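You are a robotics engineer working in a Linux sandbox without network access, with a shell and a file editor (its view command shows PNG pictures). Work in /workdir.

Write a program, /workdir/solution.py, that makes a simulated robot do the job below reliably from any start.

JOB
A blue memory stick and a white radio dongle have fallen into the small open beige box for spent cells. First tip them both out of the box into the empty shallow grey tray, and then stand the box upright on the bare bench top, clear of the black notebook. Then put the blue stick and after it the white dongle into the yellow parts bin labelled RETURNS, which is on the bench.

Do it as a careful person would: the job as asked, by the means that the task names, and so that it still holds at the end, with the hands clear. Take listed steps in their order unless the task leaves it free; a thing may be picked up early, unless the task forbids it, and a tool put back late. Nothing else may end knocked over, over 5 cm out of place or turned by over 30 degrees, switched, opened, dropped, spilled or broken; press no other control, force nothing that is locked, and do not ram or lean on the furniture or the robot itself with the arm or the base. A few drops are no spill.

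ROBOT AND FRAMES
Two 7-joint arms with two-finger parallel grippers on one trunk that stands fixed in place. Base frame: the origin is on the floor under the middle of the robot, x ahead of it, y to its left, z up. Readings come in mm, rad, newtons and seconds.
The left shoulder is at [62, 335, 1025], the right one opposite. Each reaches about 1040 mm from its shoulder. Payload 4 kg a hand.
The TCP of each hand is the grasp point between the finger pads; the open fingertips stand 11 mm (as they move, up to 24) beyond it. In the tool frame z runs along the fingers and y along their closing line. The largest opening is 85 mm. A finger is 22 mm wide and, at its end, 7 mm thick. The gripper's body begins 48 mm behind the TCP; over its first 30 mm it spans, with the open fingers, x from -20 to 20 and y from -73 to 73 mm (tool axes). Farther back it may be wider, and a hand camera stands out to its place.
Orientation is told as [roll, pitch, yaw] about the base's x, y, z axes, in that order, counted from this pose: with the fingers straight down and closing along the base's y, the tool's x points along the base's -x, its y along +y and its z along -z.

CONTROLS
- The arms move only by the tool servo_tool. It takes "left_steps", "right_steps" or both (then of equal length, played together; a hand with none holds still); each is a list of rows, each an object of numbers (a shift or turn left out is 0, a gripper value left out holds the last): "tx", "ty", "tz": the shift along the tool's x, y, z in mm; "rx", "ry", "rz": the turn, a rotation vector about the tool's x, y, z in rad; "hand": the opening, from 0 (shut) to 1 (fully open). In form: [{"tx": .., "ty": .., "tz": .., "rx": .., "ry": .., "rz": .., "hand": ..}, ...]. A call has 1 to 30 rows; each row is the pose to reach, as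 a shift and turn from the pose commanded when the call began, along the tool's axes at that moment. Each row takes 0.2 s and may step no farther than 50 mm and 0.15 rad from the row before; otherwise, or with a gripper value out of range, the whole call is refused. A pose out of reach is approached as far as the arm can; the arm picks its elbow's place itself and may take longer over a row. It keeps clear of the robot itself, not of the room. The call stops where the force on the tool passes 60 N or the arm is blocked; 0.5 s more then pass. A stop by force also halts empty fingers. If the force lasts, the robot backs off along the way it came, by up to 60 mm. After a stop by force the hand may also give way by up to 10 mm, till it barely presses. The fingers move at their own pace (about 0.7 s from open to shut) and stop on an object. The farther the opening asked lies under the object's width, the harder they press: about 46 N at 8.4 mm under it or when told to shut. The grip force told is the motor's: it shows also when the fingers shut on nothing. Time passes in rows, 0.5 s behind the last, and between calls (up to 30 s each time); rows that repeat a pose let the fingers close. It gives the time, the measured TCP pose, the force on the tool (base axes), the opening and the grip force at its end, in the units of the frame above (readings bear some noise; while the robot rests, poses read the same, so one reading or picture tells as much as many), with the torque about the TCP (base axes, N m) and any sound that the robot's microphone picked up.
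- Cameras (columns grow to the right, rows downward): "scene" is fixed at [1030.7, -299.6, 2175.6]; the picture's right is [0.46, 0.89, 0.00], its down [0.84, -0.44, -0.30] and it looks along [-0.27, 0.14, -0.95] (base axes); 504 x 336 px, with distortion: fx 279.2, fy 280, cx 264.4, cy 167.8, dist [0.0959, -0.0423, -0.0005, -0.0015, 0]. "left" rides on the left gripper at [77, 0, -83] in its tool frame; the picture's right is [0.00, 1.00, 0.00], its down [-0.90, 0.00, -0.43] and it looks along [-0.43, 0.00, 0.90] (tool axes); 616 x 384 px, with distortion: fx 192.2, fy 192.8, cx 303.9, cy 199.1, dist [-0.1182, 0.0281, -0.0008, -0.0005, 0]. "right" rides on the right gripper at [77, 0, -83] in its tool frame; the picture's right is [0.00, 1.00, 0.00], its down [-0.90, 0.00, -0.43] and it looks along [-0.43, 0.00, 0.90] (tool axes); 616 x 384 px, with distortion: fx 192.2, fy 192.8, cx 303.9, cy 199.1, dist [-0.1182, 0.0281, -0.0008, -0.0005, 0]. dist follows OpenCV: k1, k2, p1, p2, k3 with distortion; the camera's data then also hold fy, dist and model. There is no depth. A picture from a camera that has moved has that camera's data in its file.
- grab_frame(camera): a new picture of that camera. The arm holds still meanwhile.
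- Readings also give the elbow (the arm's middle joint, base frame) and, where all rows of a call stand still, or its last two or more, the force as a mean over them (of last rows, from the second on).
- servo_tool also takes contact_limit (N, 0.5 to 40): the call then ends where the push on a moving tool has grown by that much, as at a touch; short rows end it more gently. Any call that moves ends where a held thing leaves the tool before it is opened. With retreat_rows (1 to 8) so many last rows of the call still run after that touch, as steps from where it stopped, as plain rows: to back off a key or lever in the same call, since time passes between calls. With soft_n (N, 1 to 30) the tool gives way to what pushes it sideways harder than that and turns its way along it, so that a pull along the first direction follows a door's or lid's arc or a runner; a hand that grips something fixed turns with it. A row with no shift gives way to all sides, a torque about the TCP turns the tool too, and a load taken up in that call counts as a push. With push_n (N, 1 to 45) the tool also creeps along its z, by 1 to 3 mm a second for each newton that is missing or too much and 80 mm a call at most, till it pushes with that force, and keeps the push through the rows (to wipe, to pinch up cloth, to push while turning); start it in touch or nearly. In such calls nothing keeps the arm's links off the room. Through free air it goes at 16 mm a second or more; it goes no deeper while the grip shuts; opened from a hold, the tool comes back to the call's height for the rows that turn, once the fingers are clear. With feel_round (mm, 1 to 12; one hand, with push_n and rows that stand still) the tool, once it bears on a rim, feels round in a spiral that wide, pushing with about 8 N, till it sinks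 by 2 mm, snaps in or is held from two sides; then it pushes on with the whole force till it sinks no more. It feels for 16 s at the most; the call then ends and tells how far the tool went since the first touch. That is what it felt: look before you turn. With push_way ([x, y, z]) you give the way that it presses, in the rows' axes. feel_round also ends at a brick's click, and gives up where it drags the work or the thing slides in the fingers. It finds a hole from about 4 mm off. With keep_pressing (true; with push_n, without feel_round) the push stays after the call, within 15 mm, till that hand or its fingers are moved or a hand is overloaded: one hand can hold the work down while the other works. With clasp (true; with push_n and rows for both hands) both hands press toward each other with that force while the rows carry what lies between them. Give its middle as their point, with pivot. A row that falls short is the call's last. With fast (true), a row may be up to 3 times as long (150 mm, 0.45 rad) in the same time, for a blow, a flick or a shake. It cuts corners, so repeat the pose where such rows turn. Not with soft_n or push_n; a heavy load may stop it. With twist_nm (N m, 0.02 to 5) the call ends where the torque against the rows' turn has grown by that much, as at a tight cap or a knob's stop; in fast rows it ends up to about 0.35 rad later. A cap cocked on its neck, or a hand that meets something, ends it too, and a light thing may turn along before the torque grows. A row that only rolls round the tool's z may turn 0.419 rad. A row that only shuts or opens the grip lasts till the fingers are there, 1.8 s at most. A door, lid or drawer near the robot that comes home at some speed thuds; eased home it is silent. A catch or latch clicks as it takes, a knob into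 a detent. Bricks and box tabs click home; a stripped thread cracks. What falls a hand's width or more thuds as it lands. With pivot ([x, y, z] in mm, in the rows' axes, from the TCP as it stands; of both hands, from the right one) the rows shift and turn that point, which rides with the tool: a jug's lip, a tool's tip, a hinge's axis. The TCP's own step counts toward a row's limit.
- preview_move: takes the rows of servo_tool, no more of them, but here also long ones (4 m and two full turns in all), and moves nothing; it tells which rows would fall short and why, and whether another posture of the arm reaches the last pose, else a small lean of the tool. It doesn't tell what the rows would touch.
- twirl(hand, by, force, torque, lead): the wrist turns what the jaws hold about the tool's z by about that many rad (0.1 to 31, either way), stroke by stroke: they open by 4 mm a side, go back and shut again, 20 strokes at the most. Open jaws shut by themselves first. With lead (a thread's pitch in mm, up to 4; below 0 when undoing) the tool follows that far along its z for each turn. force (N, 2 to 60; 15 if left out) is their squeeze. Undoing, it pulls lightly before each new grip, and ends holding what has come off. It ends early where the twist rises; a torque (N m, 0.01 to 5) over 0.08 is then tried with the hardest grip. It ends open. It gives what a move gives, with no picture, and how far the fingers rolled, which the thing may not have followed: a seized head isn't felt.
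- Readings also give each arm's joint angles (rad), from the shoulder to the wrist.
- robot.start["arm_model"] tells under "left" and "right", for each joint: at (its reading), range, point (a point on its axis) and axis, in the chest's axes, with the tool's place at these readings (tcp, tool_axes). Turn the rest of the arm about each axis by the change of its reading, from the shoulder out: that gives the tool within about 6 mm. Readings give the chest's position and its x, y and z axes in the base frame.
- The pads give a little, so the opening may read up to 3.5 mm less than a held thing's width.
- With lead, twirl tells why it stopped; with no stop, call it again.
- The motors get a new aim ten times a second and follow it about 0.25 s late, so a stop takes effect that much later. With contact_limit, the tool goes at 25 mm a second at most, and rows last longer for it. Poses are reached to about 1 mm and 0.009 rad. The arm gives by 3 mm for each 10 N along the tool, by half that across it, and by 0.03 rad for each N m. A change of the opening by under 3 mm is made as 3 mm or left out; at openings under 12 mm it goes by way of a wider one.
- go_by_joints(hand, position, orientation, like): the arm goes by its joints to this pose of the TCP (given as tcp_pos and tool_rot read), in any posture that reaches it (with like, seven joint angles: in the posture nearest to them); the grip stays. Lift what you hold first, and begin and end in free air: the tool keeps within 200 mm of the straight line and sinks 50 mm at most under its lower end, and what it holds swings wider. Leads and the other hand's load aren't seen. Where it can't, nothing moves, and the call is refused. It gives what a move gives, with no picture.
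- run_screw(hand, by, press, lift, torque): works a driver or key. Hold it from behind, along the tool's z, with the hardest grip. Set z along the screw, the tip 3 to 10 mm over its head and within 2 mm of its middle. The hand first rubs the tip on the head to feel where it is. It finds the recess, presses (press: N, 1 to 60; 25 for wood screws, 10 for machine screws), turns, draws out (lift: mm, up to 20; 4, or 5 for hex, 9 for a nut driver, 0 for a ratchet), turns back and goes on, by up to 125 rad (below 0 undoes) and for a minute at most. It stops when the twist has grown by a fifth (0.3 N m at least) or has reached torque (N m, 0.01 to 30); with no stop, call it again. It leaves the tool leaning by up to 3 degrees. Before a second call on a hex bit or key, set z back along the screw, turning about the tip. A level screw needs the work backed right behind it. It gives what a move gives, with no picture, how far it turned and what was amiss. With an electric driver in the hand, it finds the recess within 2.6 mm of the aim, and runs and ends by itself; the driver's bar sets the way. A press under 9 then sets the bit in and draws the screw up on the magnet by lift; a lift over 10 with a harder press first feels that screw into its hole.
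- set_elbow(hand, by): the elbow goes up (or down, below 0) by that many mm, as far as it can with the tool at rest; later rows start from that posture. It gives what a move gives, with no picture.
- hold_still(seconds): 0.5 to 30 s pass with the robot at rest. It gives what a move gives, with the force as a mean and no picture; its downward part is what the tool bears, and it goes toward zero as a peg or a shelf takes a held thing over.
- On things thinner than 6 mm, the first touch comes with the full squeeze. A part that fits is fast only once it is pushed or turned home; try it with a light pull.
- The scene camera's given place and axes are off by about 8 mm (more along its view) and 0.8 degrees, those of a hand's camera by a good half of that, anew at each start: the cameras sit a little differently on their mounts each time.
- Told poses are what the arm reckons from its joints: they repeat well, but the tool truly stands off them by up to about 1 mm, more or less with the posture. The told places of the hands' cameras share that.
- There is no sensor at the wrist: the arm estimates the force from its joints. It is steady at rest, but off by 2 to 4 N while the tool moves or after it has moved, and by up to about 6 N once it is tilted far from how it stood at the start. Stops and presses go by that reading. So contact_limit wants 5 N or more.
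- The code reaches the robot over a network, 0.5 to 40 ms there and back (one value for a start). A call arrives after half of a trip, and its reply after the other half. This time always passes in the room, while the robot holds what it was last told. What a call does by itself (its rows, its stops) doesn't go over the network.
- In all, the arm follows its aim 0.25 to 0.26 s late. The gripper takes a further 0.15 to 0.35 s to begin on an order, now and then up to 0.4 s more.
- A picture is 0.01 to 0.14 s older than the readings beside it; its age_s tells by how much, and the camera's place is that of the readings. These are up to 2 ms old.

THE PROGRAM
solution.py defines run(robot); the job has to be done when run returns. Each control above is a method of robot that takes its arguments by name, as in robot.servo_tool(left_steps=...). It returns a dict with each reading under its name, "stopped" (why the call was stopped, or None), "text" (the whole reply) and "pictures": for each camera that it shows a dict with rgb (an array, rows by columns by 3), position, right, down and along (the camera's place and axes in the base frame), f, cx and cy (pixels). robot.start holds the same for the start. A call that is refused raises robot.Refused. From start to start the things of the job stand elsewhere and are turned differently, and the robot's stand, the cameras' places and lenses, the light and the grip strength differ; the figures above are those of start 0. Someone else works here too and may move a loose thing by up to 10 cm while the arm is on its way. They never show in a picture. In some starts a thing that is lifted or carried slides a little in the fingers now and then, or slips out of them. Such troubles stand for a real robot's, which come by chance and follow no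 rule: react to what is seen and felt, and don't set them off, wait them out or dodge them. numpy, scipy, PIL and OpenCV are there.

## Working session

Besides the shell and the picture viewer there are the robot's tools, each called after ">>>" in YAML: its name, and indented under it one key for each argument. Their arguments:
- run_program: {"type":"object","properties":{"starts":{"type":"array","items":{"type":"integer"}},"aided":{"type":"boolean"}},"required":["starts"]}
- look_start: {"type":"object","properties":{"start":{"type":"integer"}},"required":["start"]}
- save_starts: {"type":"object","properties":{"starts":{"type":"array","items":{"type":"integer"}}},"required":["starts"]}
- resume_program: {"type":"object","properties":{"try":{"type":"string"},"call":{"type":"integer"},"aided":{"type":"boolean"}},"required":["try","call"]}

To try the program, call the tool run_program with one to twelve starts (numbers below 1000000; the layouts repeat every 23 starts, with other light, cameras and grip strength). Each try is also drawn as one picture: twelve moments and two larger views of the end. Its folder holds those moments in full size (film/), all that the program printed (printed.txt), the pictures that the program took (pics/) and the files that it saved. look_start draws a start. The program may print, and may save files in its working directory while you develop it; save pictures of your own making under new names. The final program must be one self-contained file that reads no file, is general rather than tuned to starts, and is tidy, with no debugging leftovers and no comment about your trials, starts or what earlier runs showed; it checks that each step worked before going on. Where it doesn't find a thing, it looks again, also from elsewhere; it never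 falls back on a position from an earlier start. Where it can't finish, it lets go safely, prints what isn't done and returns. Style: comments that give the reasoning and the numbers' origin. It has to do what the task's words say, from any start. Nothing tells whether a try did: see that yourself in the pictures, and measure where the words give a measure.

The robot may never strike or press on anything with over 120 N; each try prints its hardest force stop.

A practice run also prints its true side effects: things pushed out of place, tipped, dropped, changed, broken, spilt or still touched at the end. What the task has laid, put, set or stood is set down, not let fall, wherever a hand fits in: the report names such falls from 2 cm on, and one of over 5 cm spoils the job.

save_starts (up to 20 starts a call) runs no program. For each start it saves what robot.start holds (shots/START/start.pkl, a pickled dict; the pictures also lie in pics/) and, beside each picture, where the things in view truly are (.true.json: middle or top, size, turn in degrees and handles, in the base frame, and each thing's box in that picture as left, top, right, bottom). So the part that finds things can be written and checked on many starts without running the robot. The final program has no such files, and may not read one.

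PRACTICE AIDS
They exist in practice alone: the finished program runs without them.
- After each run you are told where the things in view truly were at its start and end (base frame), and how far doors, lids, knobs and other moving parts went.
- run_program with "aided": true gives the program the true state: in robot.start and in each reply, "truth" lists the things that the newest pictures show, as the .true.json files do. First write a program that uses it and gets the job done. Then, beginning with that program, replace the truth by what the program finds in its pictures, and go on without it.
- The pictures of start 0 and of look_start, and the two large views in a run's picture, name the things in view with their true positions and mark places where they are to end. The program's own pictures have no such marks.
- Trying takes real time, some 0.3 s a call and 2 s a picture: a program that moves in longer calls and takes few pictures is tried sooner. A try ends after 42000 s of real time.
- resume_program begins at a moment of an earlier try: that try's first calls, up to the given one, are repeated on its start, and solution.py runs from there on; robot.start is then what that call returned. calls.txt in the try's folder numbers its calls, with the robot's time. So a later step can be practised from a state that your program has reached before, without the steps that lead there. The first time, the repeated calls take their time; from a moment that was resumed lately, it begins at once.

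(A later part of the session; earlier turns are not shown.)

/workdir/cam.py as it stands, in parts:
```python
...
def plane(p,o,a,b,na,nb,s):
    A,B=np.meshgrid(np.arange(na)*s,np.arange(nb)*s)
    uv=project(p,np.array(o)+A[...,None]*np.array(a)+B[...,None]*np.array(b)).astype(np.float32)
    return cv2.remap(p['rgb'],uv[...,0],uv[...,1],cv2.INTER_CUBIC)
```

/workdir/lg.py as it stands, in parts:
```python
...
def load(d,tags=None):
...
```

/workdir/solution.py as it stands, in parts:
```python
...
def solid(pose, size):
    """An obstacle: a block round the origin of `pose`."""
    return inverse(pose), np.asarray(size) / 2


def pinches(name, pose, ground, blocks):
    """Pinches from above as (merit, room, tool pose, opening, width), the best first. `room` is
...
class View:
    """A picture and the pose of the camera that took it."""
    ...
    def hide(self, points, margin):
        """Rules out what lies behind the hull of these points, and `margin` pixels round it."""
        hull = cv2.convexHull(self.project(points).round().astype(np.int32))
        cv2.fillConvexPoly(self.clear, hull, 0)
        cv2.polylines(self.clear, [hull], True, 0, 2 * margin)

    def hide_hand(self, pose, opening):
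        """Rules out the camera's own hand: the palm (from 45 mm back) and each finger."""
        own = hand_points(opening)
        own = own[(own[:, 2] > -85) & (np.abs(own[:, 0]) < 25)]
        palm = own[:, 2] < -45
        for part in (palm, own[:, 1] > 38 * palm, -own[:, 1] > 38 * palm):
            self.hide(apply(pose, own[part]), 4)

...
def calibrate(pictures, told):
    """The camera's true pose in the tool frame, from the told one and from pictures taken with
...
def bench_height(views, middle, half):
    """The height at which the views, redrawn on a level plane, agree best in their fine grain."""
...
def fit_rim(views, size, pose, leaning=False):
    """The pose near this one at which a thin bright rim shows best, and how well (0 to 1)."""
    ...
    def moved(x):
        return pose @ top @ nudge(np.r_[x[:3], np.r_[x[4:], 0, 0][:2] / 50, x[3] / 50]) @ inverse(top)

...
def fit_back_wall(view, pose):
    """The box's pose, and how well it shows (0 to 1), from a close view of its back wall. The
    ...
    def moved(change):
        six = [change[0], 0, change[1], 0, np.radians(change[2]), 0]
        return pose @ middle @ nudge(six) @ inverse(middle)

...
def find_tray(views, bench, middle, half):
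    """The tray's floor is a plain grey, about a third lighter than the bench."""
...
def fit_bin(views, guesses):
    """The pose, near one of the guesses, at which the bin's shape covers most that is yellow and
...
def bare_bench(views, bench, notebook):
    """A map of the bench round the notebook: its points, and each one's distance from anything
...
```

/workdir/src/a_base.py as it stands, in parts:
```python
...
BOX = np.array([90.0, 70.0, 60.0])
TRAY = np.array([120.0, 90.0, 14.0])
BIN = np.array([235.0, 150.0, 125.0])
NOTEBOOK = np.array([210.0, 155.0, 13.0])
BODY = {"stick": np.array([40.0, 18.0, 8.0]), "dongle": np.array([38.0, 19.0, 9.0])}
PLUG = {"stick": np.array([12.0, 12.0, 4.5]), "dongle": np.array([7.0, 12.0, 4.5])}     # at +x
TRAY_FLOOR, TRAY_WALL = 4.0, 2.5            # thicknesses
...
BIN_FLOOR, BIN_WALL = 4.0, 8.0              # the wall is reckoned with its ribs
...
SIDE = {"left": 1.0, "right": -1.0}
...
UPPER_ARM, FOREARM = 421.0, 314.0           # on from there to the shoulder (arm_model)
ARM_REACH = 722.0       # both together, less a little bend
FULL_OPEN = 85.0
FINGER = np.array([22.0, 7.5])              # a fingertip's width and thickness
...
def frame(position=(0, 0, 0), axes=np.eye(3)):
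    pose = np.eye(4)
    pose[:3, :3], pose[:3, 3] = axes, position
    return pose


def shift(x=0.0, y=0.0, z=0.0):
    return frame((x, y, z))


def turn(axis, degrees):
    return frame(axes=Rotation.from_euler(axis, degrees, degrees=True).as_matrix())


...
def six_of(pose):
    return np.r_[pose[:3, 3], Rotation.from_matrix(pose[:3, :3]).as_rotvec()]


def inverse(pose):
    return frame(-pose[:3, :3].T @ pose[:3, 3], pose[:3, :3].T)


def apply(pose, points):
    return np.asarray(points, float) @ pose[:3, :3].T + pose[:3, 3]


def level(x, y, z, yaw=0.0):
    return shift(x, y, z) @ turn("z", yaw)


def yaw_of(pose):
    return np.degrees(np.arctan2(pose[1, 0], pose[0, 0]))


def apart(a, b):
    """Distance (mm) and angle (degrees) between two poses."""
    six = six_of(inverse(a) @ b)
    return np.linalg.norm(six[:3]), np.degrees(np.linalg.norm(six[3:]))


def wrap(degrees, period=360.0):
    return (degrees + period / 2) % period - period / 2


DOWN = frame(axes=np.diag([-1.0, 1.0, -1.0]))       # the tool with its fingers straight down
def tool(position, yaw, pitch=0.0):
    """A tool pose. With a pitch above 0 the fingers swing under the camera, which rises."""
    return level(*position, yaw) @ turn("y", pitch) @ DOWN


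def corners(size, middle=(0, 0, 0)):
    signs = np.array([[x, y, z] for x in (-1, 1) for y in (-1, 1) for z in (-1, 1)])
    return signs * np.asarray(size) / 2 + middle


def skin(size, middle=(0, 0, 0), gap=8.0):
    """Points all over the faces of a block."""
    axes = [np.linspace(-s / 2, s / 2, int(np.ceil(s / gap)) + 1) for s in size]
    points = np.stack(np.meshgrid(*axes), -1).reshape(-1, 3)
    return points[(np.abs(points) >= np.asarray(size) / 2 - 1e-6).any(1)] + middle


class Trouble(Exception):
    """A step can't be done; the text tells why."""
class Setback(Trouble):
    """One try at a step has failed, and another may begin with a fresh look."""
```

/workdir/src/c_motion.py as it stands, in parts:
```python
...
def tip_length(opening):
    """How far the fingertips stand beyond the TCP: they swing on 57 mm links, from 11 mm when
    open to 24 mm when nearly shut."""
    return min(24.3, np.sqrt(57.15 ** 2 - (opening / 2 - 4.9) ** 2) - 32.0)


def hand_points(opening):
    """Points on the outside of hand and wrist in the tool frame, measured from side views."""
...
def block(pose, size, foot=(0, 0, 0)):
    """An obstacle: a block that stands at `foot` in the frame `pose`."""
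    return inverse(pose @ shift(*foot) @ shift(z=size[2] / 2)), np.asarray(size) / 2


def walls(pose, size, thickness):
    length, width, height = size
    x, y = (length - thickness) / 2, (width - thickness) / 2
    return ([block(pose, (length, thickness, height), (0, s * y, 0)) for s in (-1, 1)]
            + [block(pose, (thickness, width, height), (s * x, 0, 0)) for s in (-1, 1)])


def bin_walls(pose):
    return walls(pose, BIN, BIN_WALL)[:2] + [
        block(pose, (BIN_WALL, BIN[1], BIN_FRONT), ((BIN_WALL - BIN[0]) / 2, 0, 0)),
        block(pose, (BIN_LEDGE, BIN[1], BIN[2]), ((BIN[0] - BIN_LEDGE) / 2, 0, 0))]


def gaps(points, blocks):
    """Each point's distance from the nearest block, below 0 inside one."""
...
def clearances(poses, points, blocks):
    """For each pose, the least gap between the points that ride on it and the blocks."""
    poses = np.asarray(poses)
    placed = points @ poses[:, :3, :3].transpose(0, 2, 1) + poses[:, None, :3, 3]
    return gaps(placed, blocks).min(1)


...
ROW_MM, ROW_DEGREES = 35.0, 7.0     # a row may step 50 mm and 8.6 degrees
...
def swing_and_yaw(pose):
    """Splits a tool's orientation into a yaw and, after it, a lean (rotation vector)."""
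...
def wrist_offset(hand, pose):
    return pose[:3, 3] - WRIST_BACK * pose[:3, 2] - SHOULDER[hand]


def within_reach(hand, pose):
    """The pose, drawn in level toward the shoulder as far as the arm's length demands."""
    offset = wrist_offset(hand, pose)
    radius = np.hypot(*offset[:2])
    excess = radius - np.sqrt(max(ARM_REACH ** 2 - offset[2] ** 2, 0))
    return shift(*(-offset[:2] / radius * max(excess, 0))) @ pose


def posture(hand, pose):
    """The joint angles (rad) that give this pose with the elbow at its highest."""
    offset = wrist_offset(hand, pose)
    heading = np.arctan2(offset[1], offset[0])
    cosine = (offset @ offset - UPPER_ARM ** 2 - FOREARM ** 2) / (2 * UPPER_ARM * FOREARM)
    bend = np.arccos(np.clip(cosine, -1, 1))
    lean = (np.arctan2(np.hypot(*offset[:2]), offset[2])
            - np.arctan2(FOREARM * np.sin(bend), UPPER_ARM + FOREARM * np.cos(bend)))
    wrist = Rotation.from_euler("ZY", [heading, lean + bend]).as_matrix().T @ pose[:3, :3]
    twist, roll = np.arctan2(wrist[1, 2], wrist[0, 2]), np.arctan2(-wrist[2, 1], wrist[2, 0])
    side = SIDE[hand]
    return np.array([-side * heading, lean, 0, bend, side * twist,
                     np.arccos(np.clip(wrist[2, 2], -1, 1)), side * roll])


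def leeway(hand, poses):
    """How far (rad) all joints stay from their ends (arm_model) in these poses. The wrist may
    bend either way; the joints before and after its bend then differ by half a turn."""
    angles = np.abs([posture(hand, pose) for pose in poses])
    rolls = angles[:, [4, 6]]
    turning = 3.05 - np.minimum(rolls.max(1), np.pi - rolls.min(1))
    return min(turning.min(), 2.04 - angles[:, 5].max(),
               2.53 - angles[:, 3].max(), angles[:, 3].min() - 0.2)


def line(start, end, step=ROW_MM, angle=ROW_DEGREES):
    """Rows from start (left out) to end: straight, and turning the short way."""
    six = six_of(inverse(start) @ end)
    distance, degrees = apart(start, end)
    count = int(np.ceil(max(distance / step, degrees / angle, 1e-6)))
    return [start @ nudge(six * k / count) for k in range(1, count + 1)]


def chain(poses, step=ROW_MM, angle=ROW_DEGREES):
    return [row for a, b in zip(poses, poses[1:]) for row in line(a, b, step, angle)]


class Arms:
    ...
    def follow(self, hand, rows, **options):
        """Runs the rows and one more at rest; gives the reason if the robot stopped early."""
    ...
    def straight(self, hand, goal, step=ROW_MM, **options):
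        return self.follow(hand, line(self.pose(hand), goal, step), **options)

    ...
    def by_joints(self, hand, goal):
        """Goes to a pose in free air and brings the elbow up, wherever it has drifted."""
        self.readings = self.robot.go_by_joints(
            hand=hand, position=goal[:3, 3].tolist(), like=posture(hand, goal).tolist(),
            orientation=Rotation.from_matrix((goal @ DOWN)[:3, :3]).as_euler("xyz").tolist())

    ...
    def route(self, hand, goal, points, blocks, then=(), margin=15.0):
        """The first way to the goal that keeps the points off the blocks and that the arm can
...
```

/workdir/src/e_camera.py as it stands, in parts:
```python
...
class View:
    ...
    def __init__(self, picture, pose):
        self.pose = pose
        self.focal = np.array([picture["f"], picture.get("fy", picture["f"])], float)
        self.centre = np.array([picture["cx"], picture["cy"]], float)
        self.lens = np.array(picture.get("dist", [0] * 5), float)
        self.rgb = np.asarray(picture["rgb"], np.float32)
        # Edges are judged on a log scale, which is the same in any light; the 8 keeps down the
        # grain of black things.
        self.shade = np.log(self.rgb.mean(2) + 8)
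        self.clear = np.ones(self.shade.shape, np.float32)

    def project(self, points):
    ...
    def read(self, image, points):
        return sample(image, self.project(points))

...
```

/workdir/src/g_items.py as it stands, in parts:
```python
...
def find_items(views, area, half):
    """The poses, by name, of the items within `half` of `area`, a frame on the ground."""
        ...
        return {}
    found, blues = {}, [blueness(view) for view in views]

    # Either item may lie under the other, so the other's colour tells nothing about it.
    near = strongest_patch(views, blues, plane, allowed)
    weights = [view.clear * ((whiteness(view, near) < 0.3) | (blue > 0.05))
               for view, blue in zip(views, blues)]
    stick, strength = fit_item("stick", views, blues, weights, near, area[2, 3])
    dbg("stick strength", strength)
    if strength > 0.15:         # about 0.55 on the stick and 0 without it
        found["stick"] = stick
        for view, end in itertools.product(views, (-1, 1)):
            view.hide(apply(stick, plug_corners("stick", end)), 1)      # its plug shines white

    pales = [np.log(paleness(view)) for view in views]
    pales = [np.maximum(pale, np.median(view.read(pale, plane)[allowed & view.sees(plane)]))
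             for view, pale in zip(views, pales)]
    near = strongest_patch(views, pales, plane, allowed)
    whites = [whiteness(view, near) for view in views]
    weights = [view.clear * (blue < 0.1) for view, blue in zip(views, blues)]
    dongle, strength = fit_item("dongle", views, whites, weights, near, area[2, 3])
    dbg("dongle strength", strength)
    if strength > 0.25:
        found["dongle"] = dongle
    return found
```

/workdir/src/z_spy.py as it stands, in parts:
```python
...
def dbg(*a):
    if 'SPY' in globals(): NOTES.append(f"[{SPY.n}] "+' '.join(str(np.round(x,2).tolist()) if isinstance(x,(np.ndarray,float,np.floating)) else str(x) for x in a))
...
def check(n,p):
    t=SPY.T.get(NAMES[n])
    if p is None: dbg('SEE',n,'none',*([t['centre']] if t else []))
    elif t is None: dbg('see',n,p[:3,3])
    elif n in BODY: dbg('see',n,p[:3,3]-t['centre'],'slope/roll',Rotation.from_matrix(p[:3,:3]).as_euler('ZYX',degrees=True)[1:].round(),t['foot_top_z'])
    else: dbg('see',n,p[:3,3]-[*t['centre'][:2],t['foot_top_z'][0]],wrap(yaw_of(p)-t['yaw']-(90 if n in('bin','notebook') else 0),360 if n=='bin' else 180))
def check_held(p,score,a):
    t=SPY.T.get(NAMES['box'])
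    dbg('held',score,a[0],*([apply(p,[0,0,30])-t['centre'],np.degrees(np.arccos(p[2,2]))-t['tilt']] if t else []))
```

View /workdir/m1.png

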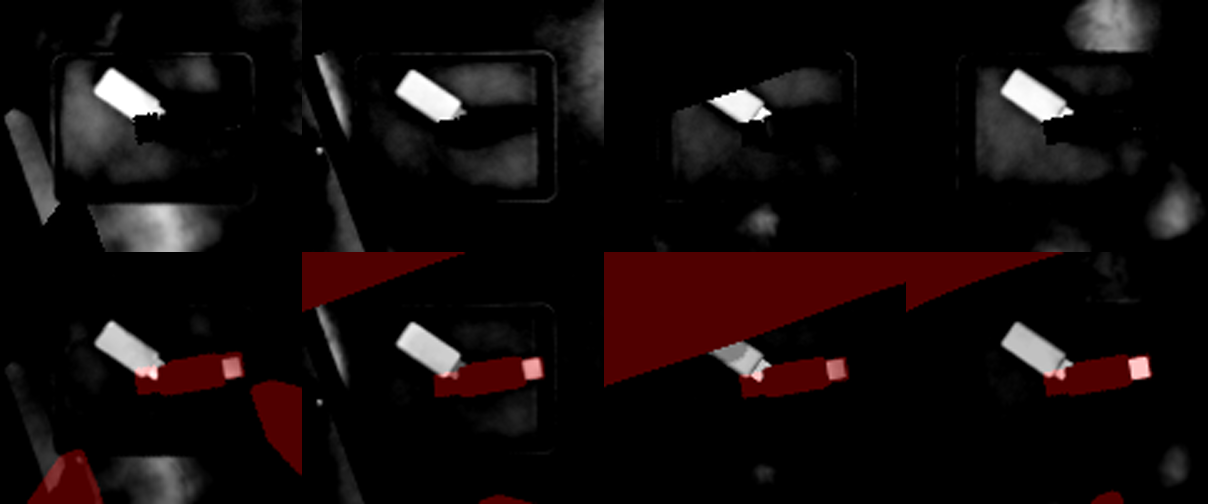

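```bash
cd /workdir && python3 - <<'E'
import re
p='src/e_camera.py'; s=open(p).read()
s=s.replace("""        self.clear = np.ones(self.shade.shape, np.float32)
""","""        # 1 where the view is free. The border is not, so that nothing counts beyond it either.
        self.clear = np.pad(np.ones_like(self.shade[3:-3, 3:-3]), 3)
""")
open(p,'w').write(s)
E
python3 - < /tmp/v.py
```

```text
near [421.07  37.8  922.  ]
near [391.85  12.8  922.  ]
[390.32  10.04 917.55] [390.   9. 918.] ['stick strength 0.56', 'dongle strength 0.77']
```

```bash
cd /workdir && cp src/h_job.py /tmp/h_job2.py && rm -f src/aided.py && python3 - <<'E'
p='src/c_motion.py'; s=open(p).read()
a=s.index('def within_reach'); b=s.index('def posture')
s=s[:a]+'''def within_reach(hand, pose):
    """The pose, moved level toward the shoulder or away from it as far as the arm demands."""
    offset = wrist_offset(hand, pose)
    radius = np.hypot(*offset[:2])
    nearest, farthest = np.sqrt(np.maximum(np.square(ARM_REACH) - offset[2] ** 2, 0))
    return shift(*(offset[:2] * (np.clip(radius, nearest, farthest) / radius - 1))) @ pose


'''+s[b:]
a=s.index('def leeway'); b=s.index('def line(')
s=s[:a]+'''def leeway(hand, poses):
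    """How far (rad) the joints stay from their ends (arm_model) on a way through these poses."""
    angles = np.abs(np.unwrap([posture(hand, pose) for pose in poses], axis=0))
    return min(3.05 - angles[:, [4, 6]].max(), 2.04 - angles[:, 5].max(),
               2.53 - angles[:, 3].max(), angles[:, 3].min() - 0.2)


'''+s[b:]
open(p,'w').write(s)
p='src/a_base.py'; s=open(p).read()
s=s.replace("ARM_REACH = 722.0       # both together, less a little bend","ARM_REACH = 265.0, 722.0                    # the wrist's distance: elbow nearly shut, straight")
open(p,'w').write(s)
p='src/g_items.py'; s=open(p).read()
s=s.replace('dbg("stick strength", strength)','dbg("stick strength", strength)  # dev').replace('dbg("dongle strength", strength)','dbg("dongle strength", strength)  # dev')
open(p,'w').write(s)
E
cat > build.sh <<'E'
#!/bin/bash
# ./build.sh -> development build; ./build.sh final -> clean build
cd /workdir
if [ "$1" = final ]; then cat src/[a-i]_*.py | grep -v '# dev$' > solution.py
else cat src/[a-i]_*.py src/z_spy.py > solution.py; fi
python3 -m py_compile solution.py && python3 -m pyflakes solution.py 2>/dev/null; wc -l solution.py
cat src/[a-i]_*.py | grep -v '# dev$' | awk 'length>100{n++} END{print n+0, "long lines"}'
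E
rm src/h_job.py
cat > src/h_place.py <<'E'


# ---------------------------------------------------------------------------------------------
# Moving about the bench and keeping track of the things on it
# ---------------------------------------------------------------------------------------------
SIZES = {"box": BOX, "tray": TRAY, "bin": BIN, "notebook": NOTEBOOK}
FINDERS = {"box": find_box, "tray": find_tray, "bin": find_bin}
CAMERA = np.array([77.0, 0.0, -83.0])       # a hand camera's place in the tool frame
REST = {hand: tool((430, 470 * side, 1160), 60 * side) for hand, side in SIDE.items()}
RIM_GLOW = 1.0      # the tray's bright rim seems this much higher than it is
TOUCH = 7.0         # N; the force reading is off by up to 4 N while the arm moves
BUMP = 12.0         # N; ends a move that should touch nothing


def outside_of(name):
    """Points all over a thing that a hand may hold; a plug may be at either end of an item."""
    if name == "box":
        return skin(BOX, (0, 0, BOX[2] / 2), 15)
    return skin(BODY[name] + [2 * PLUG[name][0], 0, 0])


class Workplace(Arms):
    """What is known of the bench, and the moves and looks that rest on it."""

    def __init__(self, robot):
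        super().__init__(robot)
        self.mounts = {}        # by hand: the camera's pose in the tool frame
        self.bench = 900.0      # height of the bench top; a usual one until it is measured
        self.bare = None        # the map of the bare bench
        self.places = {}        # by name: where a thing was last known to be
        self.loads = {}         # by hand: the held thing's name and its pose in the tool frame

    def bench_top(self):
        return [block(level(600, 0, self.bench - 100), (2000, 3000, 100))]

    def standing(self, but=()):
        """The things that stand on the bench."""
        but = [*but, *(name for name, _ in self.loads.values())]
        return [block(pose, SIZES[name]) for name, pose in self.places.items()
                if name in SIZES and name not in but]

    def clutter(self):
        """Behind tray and notebook the bench is crowded: with cases and packs of up to 60 mm,
        and from 175 mm farther on with an antenna of 225 mm."""
        edge = 15 + max(apply(self.places[name], corners(SIZES[name]))[:, 0].max()
                        for name in ("tray", "notebook"))
        return [block(level(edge + gap + 300, 0, self.bench), (600, 3000, height))
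                for gap, height in ((0, 60), (175, 230))]

    def other_hand(self, hand):
        """The other hand with its load, and its wrist, with 20 mm to spare."""
        other, = SIDE.keys() - {hand}
        points, blocks = self.bulk(other), []
        for part in (points[points[:, 2] > -180], points[points[:, 2] <= -180]):
            middle = (part.min(0) + part.max(0)) / 2
            blocks.append(solid(self.pose(other) @ shift(*middle), np.ptp(part, axis=0) + 40))
        return blocks

    def obstacles(self, hand):
        return self.bench_top() + self.standing() + self.other_hand(hand)

    def bulk(self, hand):
        """Points on the hand and on what it holds, in the tool frame."""
        points = [hand_points(self.opening(hand))]
        if hand in self.loads:
            name, held = self.loads[hand]
            points.append(apply(held, outside_of(name)))
        return np.vstack(points)

    def lies_in(self, name, container):
        offset = apply(inverse(self.places[container]), self.places[name][:3, 3])
        return bool((np.abs(offset[:2]) < SIZES[container][:2] / 2).all())

    def drive(self, hand, rows, **options):
        """Follows the rows and makes sure of the load. Tells whether a touch ended them."""
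        start = self.pose(hand)
        stopped = self.follow(hand, rows, **options) or ""
        if hand in self.loads:
            name, held = self.loads[hand]
            narrowest = BOX[1] if name == "box" else BODY[name][2]
            if "left the tool" in stopped or self.opening(hand) < narrowest - 4.5:
                # Unless the robot felt it go, it fell before the move began.
                fallen = (self.pose(hand) if stopped else start) @ held
                self.places[name] = level(*fallen[:2, 3], self.bench, yaw_of(fallen))
                dbg("slip", name, fallen[:3, 3], np.degrees(np.arccos(fallen[2, 2])), self.opening(hand))  # dev
                del self.loads[hand]
                raise Setback(f"the {name} slipped out of the fingers")
        if stopped and "contact_limit" not in options:
            raise Setback(f"the {hand} arm was stopped: {stopped}")
        if not stopped and max(apart(self.pose(hand), rows[-1])) > 4:
            raise Setback(f"the {hand} arm fell short of its aim")
        return bool(stopped)

    def slide(self, hand, goal, step=12.0, **options):
        return self.drive(hand, line(self.pose(hand), goal, step), **options)

    def go(self, hand, goal, then=(), avoid=()):
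        """Goes to the goal, if there is a free way and the arm can go on through `then`."""
        blocks = self.obstacles(hand) + list(avoid)
        rows = self.route(hand, goal, self.bulk(hand), blocks, chain([goal, *then]))
        if rows is not None:
            self.drive(hand, rows)
        return rows is not None

    def rest(self, hand):
        """Takes an empty hand straight up until it is over everything, and then to its side."""
        if apart(self.pose(hand), REST[hand])[0] > 5:
            rise = self.bench + 240 - self.pose(hand)[2, 3]
            if rise > 5:
                self.straight(hand, within_reach(hand, shift(z=rise) @ self.pose(hand)))
            self.by_joints(hand, REST[hand])

    def shot(self, hand):
        picture = self.robot.grab_frame(camera=hand)["pictures"][hand]
        return picture, self.pose(hand), self.opening(hand)

    def view(self, hand, picture, pose, opening):
        view = View(picture, pose @ self.mounts[hand])
        view.hide_hand(pose, opening)
        if hand in self.loads:
            name, held = self.loads[hand]
            view.hide(apply(pose @ held, outside_of(name)), 6)
        return view

    def look(self, hand):
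        return self.view(hand, *self.shot(hand))

    def look_down(self, hand, place, height, offsets):
        """Views from `height` above a place on the bench, with the camera set back and aside by
        each of the offsets. Where the hand has no room there, they are taken from higher up."""
        now, points = swing_and_yaw(self.pose(hand))[1], self.bulk(hand)
        turns = sorted(range(-180, 180, 30), key=abs)
        for rise, turned in itertools.product((0, 35, 70, 120), turns):
            over = level(*place[:2], self.bench + height + rise, now + turned) @ DOWN
            poses = [within_reach(hand, over @ shift(x, y) @ shift(*-CAMERA)) for x, y in offsets]
            room = clearances(chain([poses[0], *poses]), points, self.obstacles(hand)).min()
            if room > 20 and leeway(hand, poses) > 0.15 and self.go(hand, poses[0], poses[1:]):
                views = [self.look(hand)]
                for pose in poses[1:]:
                    self.slide(hand, pose, ROW_MM)
                    views.append(self.look(hand))
                return views
        raise Setback(f"the {hand} arm finds no way to a place from which to look")

    def locate(self, name, hand):
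        """Finds the box, the tray or the bin afresh: round its last place, else from higher up
        and farther round. What is found off to the side gets another look from above. Gives the
        last views."""
        height = SIZES[name][2] + 180
        close = height, [(0.1 * height, -35), (0.1 * height, 35)], 140
        wide = 330, [(90, -130), (90, 130), (-40, 0)], 280
        for height, offsets, half in (close, wide, close, wide, close):
            last = self.places[name][:2, 3]
            SPY.tag = name  # dev
            views = self.look_down(hand, last, height, offsets)
            pose = FINDERS[name](views, self.bench, last, np.array([half, half]))
            check(name, pose)  # dev
            if pose is not None:
                self.places[name] = pose
                if half == close[2] and np.hypot(*(pose[:2, 3] - last)) < 50:
                    return views
        raise Trouble(f"I can't find the {name}")

    def bin_seems_moved(self, views):
        seen, _, area = fit_bin(views, [self.places["bin"]])
        dbg("binfit", area, *apart(seen, self.places["bin"]))  # dev
        return area > 3000 and max(apart(seen, self.places["bin"])) > 6

    def survey(self):
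        """Looks over the bench with both hands, and from other places if a thing stays unseen."""
        shots = {hand: [] for hand in SIDE}
        for hand in SIDE:
            self.by_joints(hand, REST[hand])
        for ahead, wider in ((0, 0), (70, 110)):
            for hand, side in SIDE.items():
                # Four yaws show the bench from all sides, and give the calibration four backdrops.
                for x, y, yaw, pitch in ((500, 170, 0, -5), (520, 290, 90, 0),
                                         (470, 200, 180, 10), (500, 50, 255, 0)):
                    place = (x + ahead, 30 + side * (y + wider), 1130)
                    SPY.tag = "survey"  # dev
                    if self.go(hand, within_reach(hand, tool(place, side * yaw, pitch))):
                        shots[hand].append(self.shot(hand))
                self.rest(hand)
            if all(self.mount_camera(hand, shots[hand]) for hand in SIDE) and self.map_bench(
                    [self.view(hand, *shot) for hand in SIDE for shot in shots[hand]]):
                return
        missing = ", ".join(name for name in SIZES if name not in self.places)
        raise Trouble(f"I can't make out these things: {missing}")

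    def mount_camera(self, hand, shots):
        if len(shots) < 3:
            return False
        picture, pose, _ = shots[0]
        axes = Rotation.from_matrix(np.transpose([picture[k] for k in ("right", "down", "along")]))
        told = inverse(pose) @ frame(picture["position"], axes.as_matrix())
        self.mounts[hand], score = calibrate([shot[0] for shot in shots], told)
        dbg("mount", hand, score)  # dev
        return score > 0.3      # about 0.6 when it has found the gripper, 0.15 when not

    def map_bench(self, views):
        """Searches the part of the bench that the arms can work on; tells whether all is there."""
        middle, half = np.array([520.0, 0.0]), np.array([220.0, 600.0])
        self.bench, self.places = bench_height(views, middle, half - [50, 200]), {}
        for name, find in (("tray", find_tray), ("bin", find_bin), ("box", find_box),
                           ("notebook", find_notebook)):
            pose = find(views, self.bench, middle, half)
            check(name, pose)  # dev
            if pose is None:
                return False
            self.places[name] = pose
            if name == "tray":
                self.bench = pose[2, 3] - RIM_GLOW
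            elif name == "box":     # it stands on the notebook or near it
                middle, half = pose[:2, 3], np.array([170.0, 170.0])
        self.bare = bare_bench(views, self.bench, self.places["notebook"])
        return True
E
cat > src/i_job.py <<'E'


# ---------------------------------------------------------------------------------------------
# The box: tipping it out and standing it on the bench
# ---------------------------------------------------------------------------------------------
# The box is held by its long walls, high up and toward its back, where the palm clears the rim.
BOX_GRIP = (-14, 0, 38)

# The course of a pour: the box's tilt, the height of its lowest point over the bench (the tray's
# rim is at 14), and how far its lip stays short of the aim. Between 90 and 128 degrees the items
# slide out; then the box draws back from whatever may still lean on its lip.
POUR = [(75, 45, 20), (90, 20, 30), (108, 18, 32), (128, 18, 32),
        (128, 25, 42), (122, 55, 42), (80, 60, 20)]


def pouring(aim, twist, tilt, height, short):
    """The box's pose in a pour along the x axis of `aim`. Twisted on its own axis, it pours over
    a corner of its rim, which funnels both items to one spot."""
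    lip = np.array([BOX[0] / 2 - 3, -np.sign(twist) * (BOX[1] / 2 - 3), BOX[2]])
    tipped = turn("y", tilt) @ turn("z", twist) @ shift(*-lip)
    lowest = apply(tipped, corners(BOX - [4, 4, 0], (0, 0, BOX[2] / 2)))[:, 2].min()
    return aim @ shift(-short, 0, height - lowest) @ tipped


def backed_off(grasp):
    return shift(z=25) @ grasp @ shift(z=-55)


class BoxWork(Workplace):

    def __init__(self, robot):
        super().__init__(robot)
        self.porter = "left"    # the hand that works the box
        self.aims = []          # those of the pours begun so far
        self.poured = False

    def plan_pours(self, hand, grip):
        """Pours as (cost, aim, twist), the best first: along the tray and at its middle, with
        room for box and hand, with leeway in the joints, and unlike those tried before."""
        tray, plans = self.places["tray"], []
        points = np.vstack([hand_points(BOX[1]), apply(inverse(grip), outside_of("box"))])
        blocks = self.standing(["tray", "box"]) + self.clutter()
        for heading, twist in itertools.product(range(0, 360, 10), (-38, -24, 24, 38)):
            for ahead, aside in ((0, 0), (12, 0), (6, -13), (6, 13)):
                aim = level(*tray[:2, 3], self.bench, heading) @ shift(ahead, aside)
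                poses = [pouring(aim, twist, *stage) @ grip for stage in POUR]
                ease = leeway(hand, poses)
                room = clearances(poses[:5], points, blocks).min() if ease > 0 else 0
                if room > 5:
                    cost = (abs(wrap(heading - yaw_of(tray), 180)) / 2 + 38 - abs(twist)
                            + 2 * np.hypot(ahead, aside) + 3 * max(20 - room, 0)
                            + 60 * max(0.25 - ease, 0)
                            + 30 * sum(apart(aim, tried)[1] < 15 for tried in self.aims))
                    plans.append((cost, aim, twist))
                if room > 20 or ease < -0.1:
                    break
        dbg("plans", hand, len(plans), min([p[0] for p in plans], default=0))  # dev
        return sorted(plans, key=lambda plan: plan[0])

    def porters(self):
        """The hands in the order in which they try for the box: the nearer one first, unless the
        other can pour much better."""
        def cost(hand):
            plans = [(0,)] if self.poured else self.plan_pours(hand, tool(BOX_GRIP, 0, -48))
            far = SIDE[hand] * self.places["box"][1, 3] < 0
            return (plans[0][0] if plans else np.inf) + 30 * far
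        return sorted(SIDE, key=cost)

    def approach_box(self):
        """Brings a hand in front of the box, and gives the grasp and the box's pose in it. For a
        pour the hand must lean far back, to stay above the bench when the box is tipped."""
        box, blocks = self.places["box"], self.bench_top() + self.standing(["box"])
        pitches = (-35, -20, 0, 20) if self.poured else (-50, -48, -46, -44, -42, -35)
        for hand, pitch, flip in itertools.product(self.porters(), pitches, (0, 180)):
            grip = tool(BOX_GRIP, 0, pitch)
            grasp = box @ turn("z", flip) @ grip
            before = backed_off(grasp)
            high = within_reach(hand, shift(z=self.bench + 240 - before[2, 3]) @ before)
            if (clearances([before, grasp], hand_points(FULL_OPEN), blocks).min() > 6
                    and leeway(hand, [high, before, grasp]) > 0.02):
                # So near the shoulder a long straight move would wind up the first joint.
                for each in SIDE:
                    self.rest(each)
                self.grip(hand, FULL_OPEN)
                self.by_joints(hand, high)
                if self.go(hand, before, [grasp, shift(z=32) @ grasp]):
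                    self.porter = hand
                    dbg("grasp", hand, pitch, flip)  # dev
                    return grasp, inverse(grip)
        raise Setback("no hand finds a way to the box")

    def take_box(self):
        self.locate("box", "left" if self.places["box"][1, 3] > 0 else "right")
        grasp, held = self.approach_box()
        hand, box = self.porter, self.places["box"]
        SPY.tag = "boxpre"  # dev
        # The rim shows at a grazing angle from here, but well enough to tell if it has been moved.
        seen, score = fit_rim([self.look(hand)], BOX, box)
        dbg("pre", score, apart(seen, box)[0])  # dev
        if score < 0.35 or apart(seen, box)[0] > 9:
            raise Setback("the box is no longer where it was")
        bumped = self.slide(hand, grasp, contact_limit=BUMP)
        if bumped or abs(self.grip(hand, BOX[1] - 20) - BOX[1]) > 4:
            self.release_box()
            raise Setback("the fingers missed the box")
        self.loads[hand] = "box", held
        self.slide(hand, shift(z=32) @ grasp)

    def held_box(self):
        """Looks how the box sits in the fingers by now; gives the tool's pose in its frame."""
        tool_pose, held = self.pose(self.porter), self.loads[self.porter][1]
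        SPY.tag = "held"  # dev
        seen, score = fit_back_wall(self.look(self.porter), tool_pose @ held)
        check_held(seen, score, apart(seen, tool_pose @ held))  # dev
        # The fit is good to about 3 mm; less than that is no slide.
        if score > 0.55 and apart(seen, tool_pose @ held)[0] > 3:
            self.loads[self.porter] = "box", inverse(tool_pose) @ seen
        return inverse(self.loads[self.porter][1])

    def release_box(self):
        self.loads.pop(self.porter, None)
        self.grip(self.porter, FULL_OPEN)
        self.straight(self.porter, backed_off(self.pose(self.porter)), 12)

    def pour(self):
        hand = self.porter
        self.held_box()
        if self.bin_seems_moved(self.locate("tray", hand)):
            self.locate("bin", hand)
        grip = self.held_box()
        for _, aim, twist in self.plan_pours(hand, grip)[:15]:
            poses = [pouring(aim, twist, *stage) @ grip for stage in POUR]
            if self.go(hand, poses[0], poses[1:], self.clutter()):
                break
        else:
            raise Setback(f"the {hand} hand finds no way to pour into the tray")
        self.aims.append(aim)
        dbg("pour", yaw_of(aim) % 360, twist, wrap(yaw_of(aim) - yaw_of(self.places["tray"]), 180), apply(inverse(aim), self.places["tray"][:3, 3])[:2], leeway(hand, poses))  # dev
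        for last, stage in zip(POUR, POUR[1:]):
            self.poured = stage[0] > 90 or self.poured
            # While the items slide, the box turns by 1.5 degrees a row: they come out gently.
            grip, angle = self.held_box(), 1.5 if stage[0] > last[0] >= 90 else 4.0
            marks = [pouring(aim, twist, *between) @ grip
                     for between in np.linspace(last, stage, 4)[1:]]
            self.drive(hand, chain([self.pose(hand), *marks], 6, angle))

    def carry_box_aside(self):
        """Brings the box over a bare part of the bench, out of the way of the work at tray and
        bin; gives the pose in which it is to stand."""
        hand, grip, (plane, room) = self.porter, self.held_box(), self.bare
        spots, room = plane[::12, ::12].reshape(-1, 3), room[::12, ::12].ravel()
        points, blocks, plans = self.bulk(hand), self.standing() + self.clutter(), []
        room = np.minimum(room, gaps(spots, blocks))
        aside = gaps(spots, self.standing(["notebook"]))
        merits = np.minimum(room, 100) + np.minimum(aside, 200) / 3
        # The box's corners lie 57 mm from its middle.
        for k, yaw in itertools.product(np.flatnonzero(room > 60), range(-90, 91, 15)):
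            stand = level(*spots[k, :2], self.bench, yaw)
            ease = leeway(hand, [stand @ grip, backed_off(stand @ grip)])
            hand_room = clearances([stand @ grip], points, blocks)[0] if ease > 0.08 else 0
            if hand_room > 10:
                plans.append((merits[k] + min(hand_room, 40) / 2 + 60 * min(ease, 0.3)
                              - 0.05 * abs(yaw) - 0.03 * apart(stand, self.pose(hand))[0], stand))
        for _, stand in sorted(plans, key=lambda plan: -plan[0])[:8]:
            if self.go(hand, shift(z=35) @ stand @ grip, [stand @ grip], self.clutter()):
                dbg("spot", stand[:3, 3], yaw_of(stand), len(plans))  # dev
                return stand
        raise Setback(f"the {hand} hand finds no bare place for the box")

    def stand_box(self):
        if not self.loads:
            self.take_box()
        hand, stand = self.porter, self.carry_box_aside()
        self.slide(hand, shift(z=20) @ stand @ self.held_box())
        grip = self.held_box()
        touched = self.slide(hand, shift(z=-12) @ stand @ grip, 1.5, contact_limit=TOUCH)
        self.places["box"] = self.pose(hand) @ inverse(grip)
        dbg("down", touched, self.places["box"][2, 3] - self.bench)  # dev
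        if not touched:
            raise Setback("the box has not met the bench")
        self.release_box()
        self.locate("box", hand)
        box, notebook = self.places["box"], block(self.places["notebook"], NOTEBOOK)
        if abs(box[2, 3] - self.bench) > 6 or clearances([box], outside_of("box"), [notebook]) < 15:
            raise Setback("the box does not stand clear on the bare bench")
        self.rest(hand)


# ---------------------------------------------------------------------------------------------
# The stick and the dongle
# ---------------------------------------------------------------------------------------------
def underside(name, pose):
    """The heights of an item's lowest corner and of the highest one on its lower face."""
    heights = np.sort(apply(pose, corners(BODY[name]))[:, 2])
    return heights[0], heights[3]


class Job(BoxWork):

    @property
    def picker(self):
        """The hand that works the items: the one on the bin's side."""
        return "left" if self.places["bin"][1, 3] > 0 else "right"

    def items_in_tray(self, hand):
        """Four close views from all round show how the items lie, and the tray exactly. With the
        box in the hand they are taken from higher up."""
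        height = 195 if hand in self.loads else 140
        for _ in range(3):
            last = self.places["tray"][:2, 3]
            SPY.tag = "items"  # dev
            views = self.look_down(hand, last, height, [(60, 0), (15, 65), (-25, 0), (15, -65)])
            tray = find_tray(views, self.bench, last, np.array([30, 30]))
            check("tray", tray)  # dev
            if tray is not None:
                self.places["tray"], self.bench = tray, tray[2, 3] - RIM_GLOW
                found = find_items(views, tray @ shift(z=TRAY_FLOOR - RIM_GLOW), TRAY[:2] / 2)
                for name in BODY: check(name, found.get(name))  # dev
                return found
            self.locate("tray", hand)
        raise Setback("the tray does not show in the close views")

    def items_in_bin(self):
        """Both views are taken from over the bin's floor, so that its walls hide none of it."""
        bin_pose = self.places["bin"]
        SPY.tag = "inbin"  # dev
        views = self.look_down(self.picker, bin_pose[:2, 3], 265, [(55, -25), (40, 30)])
        found = find_items(views, bin_pose @ shift(z=BIN_FLOOR), BIN[:2] / 2 - BIN_WALL)
        for name in BODY: check(name, found.get(name))  # dev
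        self.places.update(found)
        return found

    def items_on_bench(self, place):
        """Items that have fallen near this place, beside tray and bin."""
        SPY.tag = "stray"  # dev
        views = self.look_down(self.picker, place, 190, [(70, 0), (20, 75), (-30, 0), (20, -75)])
        for view in views:
            view.hide(apply(self.places["bin"], skin(BIN, (0, 0, BIN[2] / 2), 30)), 2)
        found = find_items(views, level(*place[:2], self.bench), np.array([90, 90]))
        for name in BODY: check(name, found.get(name))  # dev
        return found

    def tip_out(self):
        if not self.poured:
            if not self.loads:
                self.take_box()
            self.pour()
        found = self.items_in_tray(self.porter)
        for name, pose in found.items(): dbg("landed", name, apply(inverse(self.aims[-1]), pose[:3, 3]), wrap(yaw_of(pose) - yaw_of(self.aims[-1]), 180))  # dev
        # One that lies well off the tray's floor has the other under it.
        piled = any(underside(*item)[1] > self.bench + TRAY_FLOOR + 5 for item in found.items())
        if len(found) < 2 and not piled:
            self.poured = False
            raise Setback("stick and dongle are not both in the tray")

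    def ground_under(self, name):
        for support, height in (("tray", TRAY_FLOOR), ("notebook", NOTEBOOK[2])):
            if self.lies_in(name, support):
                return self.bench + height
        return self.bench

    def pinch(self, name, others):
        """Picks an item up between the fingertips; tells whether they had room for that. Next to
        a high wall the hand leans away from it."""
        hand, item = self.picker, self.places[name]
        blocks = walls(self.places["tray"] @ shift(z=-RIM_GLOW), TRAY, TRAY_WALL)
        blocks += [solid(self.places[other], BODY[other]) for other in others]
        around = self.standing(["tray", "notebook"])
        options = [option for option in pinches(name, item, self.ground_under(name), blocks)
                   if option[1] > 0][:40]
        for lean, option in itertools.product((0, 15, -15, 30, -30), options):
            merit, room, pinch, opening, width = option
            tips = shift(z=tip_length(width))
            leaning = (shift(z=FINGER[0] / 2 * np.sin(np.radians(abs(lean))))
                       @ pinch @ tips @ turn("y", lean) @ inverse(tips))
            now = self.pose(hand)
            for grasp in sorted([leaning, leaning @ turn("z", 180)], key=lambda g: apart(g, now)[1]):
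                above = shift(z=35) @ grasp
                if (clearances([above, grasp], hand_points(opening), around).min() > 6
                        and leeway(hand, [above, grasp]) > 0.03):
                    self.grip(hand, opening)
                    if self.go(hand, above, [grasp]):
                        dbg("pinch", name, lean, merit, room, opening, width)  # dev
                        self.close_on(name, grasp, opening)
                        return True
        return False

    def close_on(self, name, grasp, opening):
        hand = self.picker
        self.slide(hand, shift(z=16) @ grasp)
        if self.slide(hand, grasp, 2.0, contact_limit=TOUCH):
            dbg("touch", self.pose(hand)[2, 3] - grasp[2, 3])  # dev
            if self.pose(hand)[2, 3] - grasp[2, 3] > 2:
                raise Setback(f"a finger came down on something beside the {name}")
            self.straight(hand, shift(z=2) @ self.pose(hand))
        grasp = self.pose(hand)
        reached = self.grip(hand, 0)
        dbg("closed", reached)  # dev
        if reached < BODY[name][2] - 4:
            self.grip(hand, opening)
            raise Setback(f"the fingers missed the {name}")
        self.loads[hand] = name, inverse(grasp) @ self.places[name]
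        self.slide(hand, shift(z=35) @ grasp, 10)

    def set_down(self, down):
        """Lowers the held item to the pose `down` until it touches, lets go and rises again."""
        hand, above = self.picker, self.pose(self.picker)
        name, held = self.loads[hand]
        bumped = self.slide(hand, shift(z=22) @ down, 10, contact_limit=BUMP)
        if bumped or not self.slide(hand, shift(z=-12) @ down, 1.5, contact_limit=TOUCH):
            self.slide(hand, above)
            raise Setback(f"the {name} has not come down where it should")
        dbg("down", self.pose(hand)[2, 3] - down[2, 3])  # dev
        self.places[name] = self.pose(hand) @ held
        del self.loads[hand]
        self.grip(hand, self.opening(hand) + 8)
        self.slide(hand, above, 15)

    def go_over(self, container, floor, blocks, rise, stances):
        """Goes over the place in the bin or the tray where the hand and its item have most room,
        and gives the hand's pose down there."""
        hand, poses = self.picker, []
        points = np.vstack([self.bulk(hand), hand_points(self.opening(hand) + 8)])
        points = points[points[:, 2] > -135]
        for yaw, pitch in stances:
            height = floor - apply(tool((0, 0, 0), yaw, pitch), points)[:, 2].min()
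            poses += [self.places[container] @ tool((x, y, height), yaw, pitch)
                      for x in np.linspace(-0.26, 0.26, 7) * SIZES[container][0]
                      for y in np.linspace(-0.2, 0.2, 13) * SIZES[container][1]]
        room = np.concatenate([clearances(some, points, blocks)
                               for some in np.split(np.array(poses), len(stances))])
        for k in np.argsort(-room)[:100]:
            down, above = poses[k], shift(z=rise) @ poses[k]
            if room[k] > 2 and leeway(hand, [above, down]) > 0.05 and self.go(hand, above, [down]):
                dbg("place", room[k], six_of(inverse(self.places[container]) @ down @ DOWN))  # dev
                return down
        raise Setback(f"the hand finds no way into the {container}")

    def go_over_bin(self):
        """The hand is wider than the bin and its camera stands far out, so it fits in only when
        it is turned askew and pitched a little."""
        blocks = bin_walls(self.places["bin"])
        if self.loads[self.picker][0] == "dongle":
            blocks.append(solid(self.places["stick"], BODY["stick"] + [30, 10, 20]))
        stances = list(itertools.product((50, 65, 115, 130, 230, 245, 295, 310), (8, 14)))
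        return self.go_over("bin", BIN_FLOOR, blocks, 140, stances)

    def lay_aside(self, other):
        """Lays the held item down in the tray, well away from the other one."""
        blocks = walls(self.places["tray"], TRAY, TRAY_WALL) + self.standing(["tray"])
        blocks.append(solid(self.places[other], BODY[other] + 10))
        stances = [(yaw, 0) for yaw in range(0, 360, 30)]
        self.set_down(self.go_over("tray", TRAY_FLOOR - RIM_GLOW, blocks, 40, stances))

    def draw_inward(self, name):
        """Draws an item out of a corner of the tray with the shut fingertips on its top."""
        hand, item = self.picker, self.places[name]
        inward = self.places["tray"][:2, 3] - item[:2, 3]
        top = apply(item, corners(BODY[name]))[:, 2].max()
        self.grip(hand, 0)
        for yaw in yaw_of(item) + np.array([0, 180, 90, 270]):
            press = tool((*item[:2, 3], top + tip_length(0)), yaw)
            if (clearances([press], self.bulk(hand), self.standing(["tray"]))[0] > 6
                    and self.go(hand, shift(z=15) @ press, [press])):
                self.slide(hand, shift(z=-8) @ press, 1.0, contact_limit=TOUCH)
                drawn = shift(*(18 * inward / np.linalg.norm(inward))) @ self.pose(hand)
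                self.slide(hand, drawn, 3, contact_limit=BUMP)
                self.slide(hand, shift(z=35) @ self.pose(hand))
                return

    def search(self, name):
        """Looks for an item: in the tray, and, if it has slipped, round the place where it did.
        Gives the other items that lie with it."""
        self.grip(self.picker, FULL_OPEN)
        last = self.places.get(name, self.places["tray"])[:2, 3]
        ring = [last + 130 * np.array(way) for way in ((0, -1), (-1, 0), (0, 1), (1, 0))]
        looks = [lambda: self.items_in_tray(self.picker), self.items_in_bin]
        looks += [lambda place=place: self.items_on_bench(place) for place in (last, *ring)]
        for look in looks:
            found = look()
            if name in found:
                self.places.update(found)
                return found.keys() - {name}
        raise Trouble(f"I can't find the {name}")

    def covered(self, name, other):
        """Whether the other item lies on this one."""
        under = apply(self.places[name], skin(BODY[name], gap=3)) + [0, 0, 3]
        higher = underside(other, self.places[other])[1] > underside(name, self.places[name])[1] + 3
        return higher and gaps(under, [solid(self.places[other], BODY[other])]).min() < 0

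    def take_item(self, name):
        """Picks the item up, and first makes room round it if need be. Tells whether it is in
        the hand: it is not if it lies in the bin already."""
        for _ in range(4):
            others = self.search(name)
            if self.lies_in(name, "bin"):
                return False
            if not any(self.covered(name, other) for other in others) and self.pinch(name, others):
                return True
            touching = [other for other in others if apart(self.places[name], self.places[other])[0] < 45]
            if touching and self.pinch(touching[0], [name]):
                self.lay_aside(name)
            else:
                self.draw_inward(name)
        raise Trouble(f"the fingers have no room at the {name}")

    def put_in_bin(self, name):
        hand = self.picker
        if self.loads and self.loads[hand][0] != name:
            self.lay_aside(name)
        self.locate("bin", hand)
        if not self.loads and not self.take_item(name):
            return
        down = self.go_over_bin()
        SPY.tag = "overbin"  # dev
        if self.bin_seems_moved([self.look(hand)]):
            raise Setback("the bin is no longer where it was")
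        self.set_down(down)
        self.grip(hand, FULL_OPEN)
        if name not in self.items_in_bin():
            raise Setback(f"the {name} does not show in the bin")

    def persist(self, step, *arguments):
        """Tries a step up to six times. After a setback the empty hands go back to their rest."""
        for _ in range(6):
            try:
                return step(*arguments)
            except (Setback, self.robot.Refused) as setback:
                print(f"Setback: {setback}.")
                dbg("SETBACK", setback)  # dev
                for hand in SIDE.keys() - self.loads.keys():
                    self.rest(hand)
        raise Trouble("six tries at it have failed")

    def let_go(self):
        """Lowers whatever is held until it touches, opens, and takes the hands away."""
        for hand in list(self.loads):
            lowest = apply(self.pose(hand), self.bulk(hand))[:, 2].min()
            down = shift(z=self.bench - lowest - 5) @ self.pose(hand)
            self.straight(hand, down, 4, contact_limit=TOUCH)
            self.grip(hand, self.opening(hand) + 15)
            del self.loads[hand]
        for hand in SIDE:
            self.rest(hand)


def run(robot):
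    job = Job(robot)
    steps = [("look over the bench", job.survey),
             ("tip stick and dongle into the tray", job.tip_out),
             ("stand the box on the bare bench", job.stand_box),
             ("put the stick into the bin", job.put_in_bin, "stick"),
             ("put the dongle into the bin", job.put_in_bin, "dongle")]
    try:
        while steps:
            job.persist(*steps[0][1:])
            steps.pop(0)
        print("The job is done.")
    except (Trouble, robot.Refused) as trouble:
        print(f"Stopped: {trouble}. Not done: " + "; ".join(step[0] for step in steps) + ".")
        SPY.tag = "end"  # dev
        for camera in ("scene", "left", "right"): robot.grab_frame(camera=camera)  # dev
    try:
        job.let_go()
    except robot.Refused as refusal:
        print(f"The hands could not be taken back to their rest: {refusal}")
E
./build.sh
```

```text
1649 solution.py
7 long lines
```

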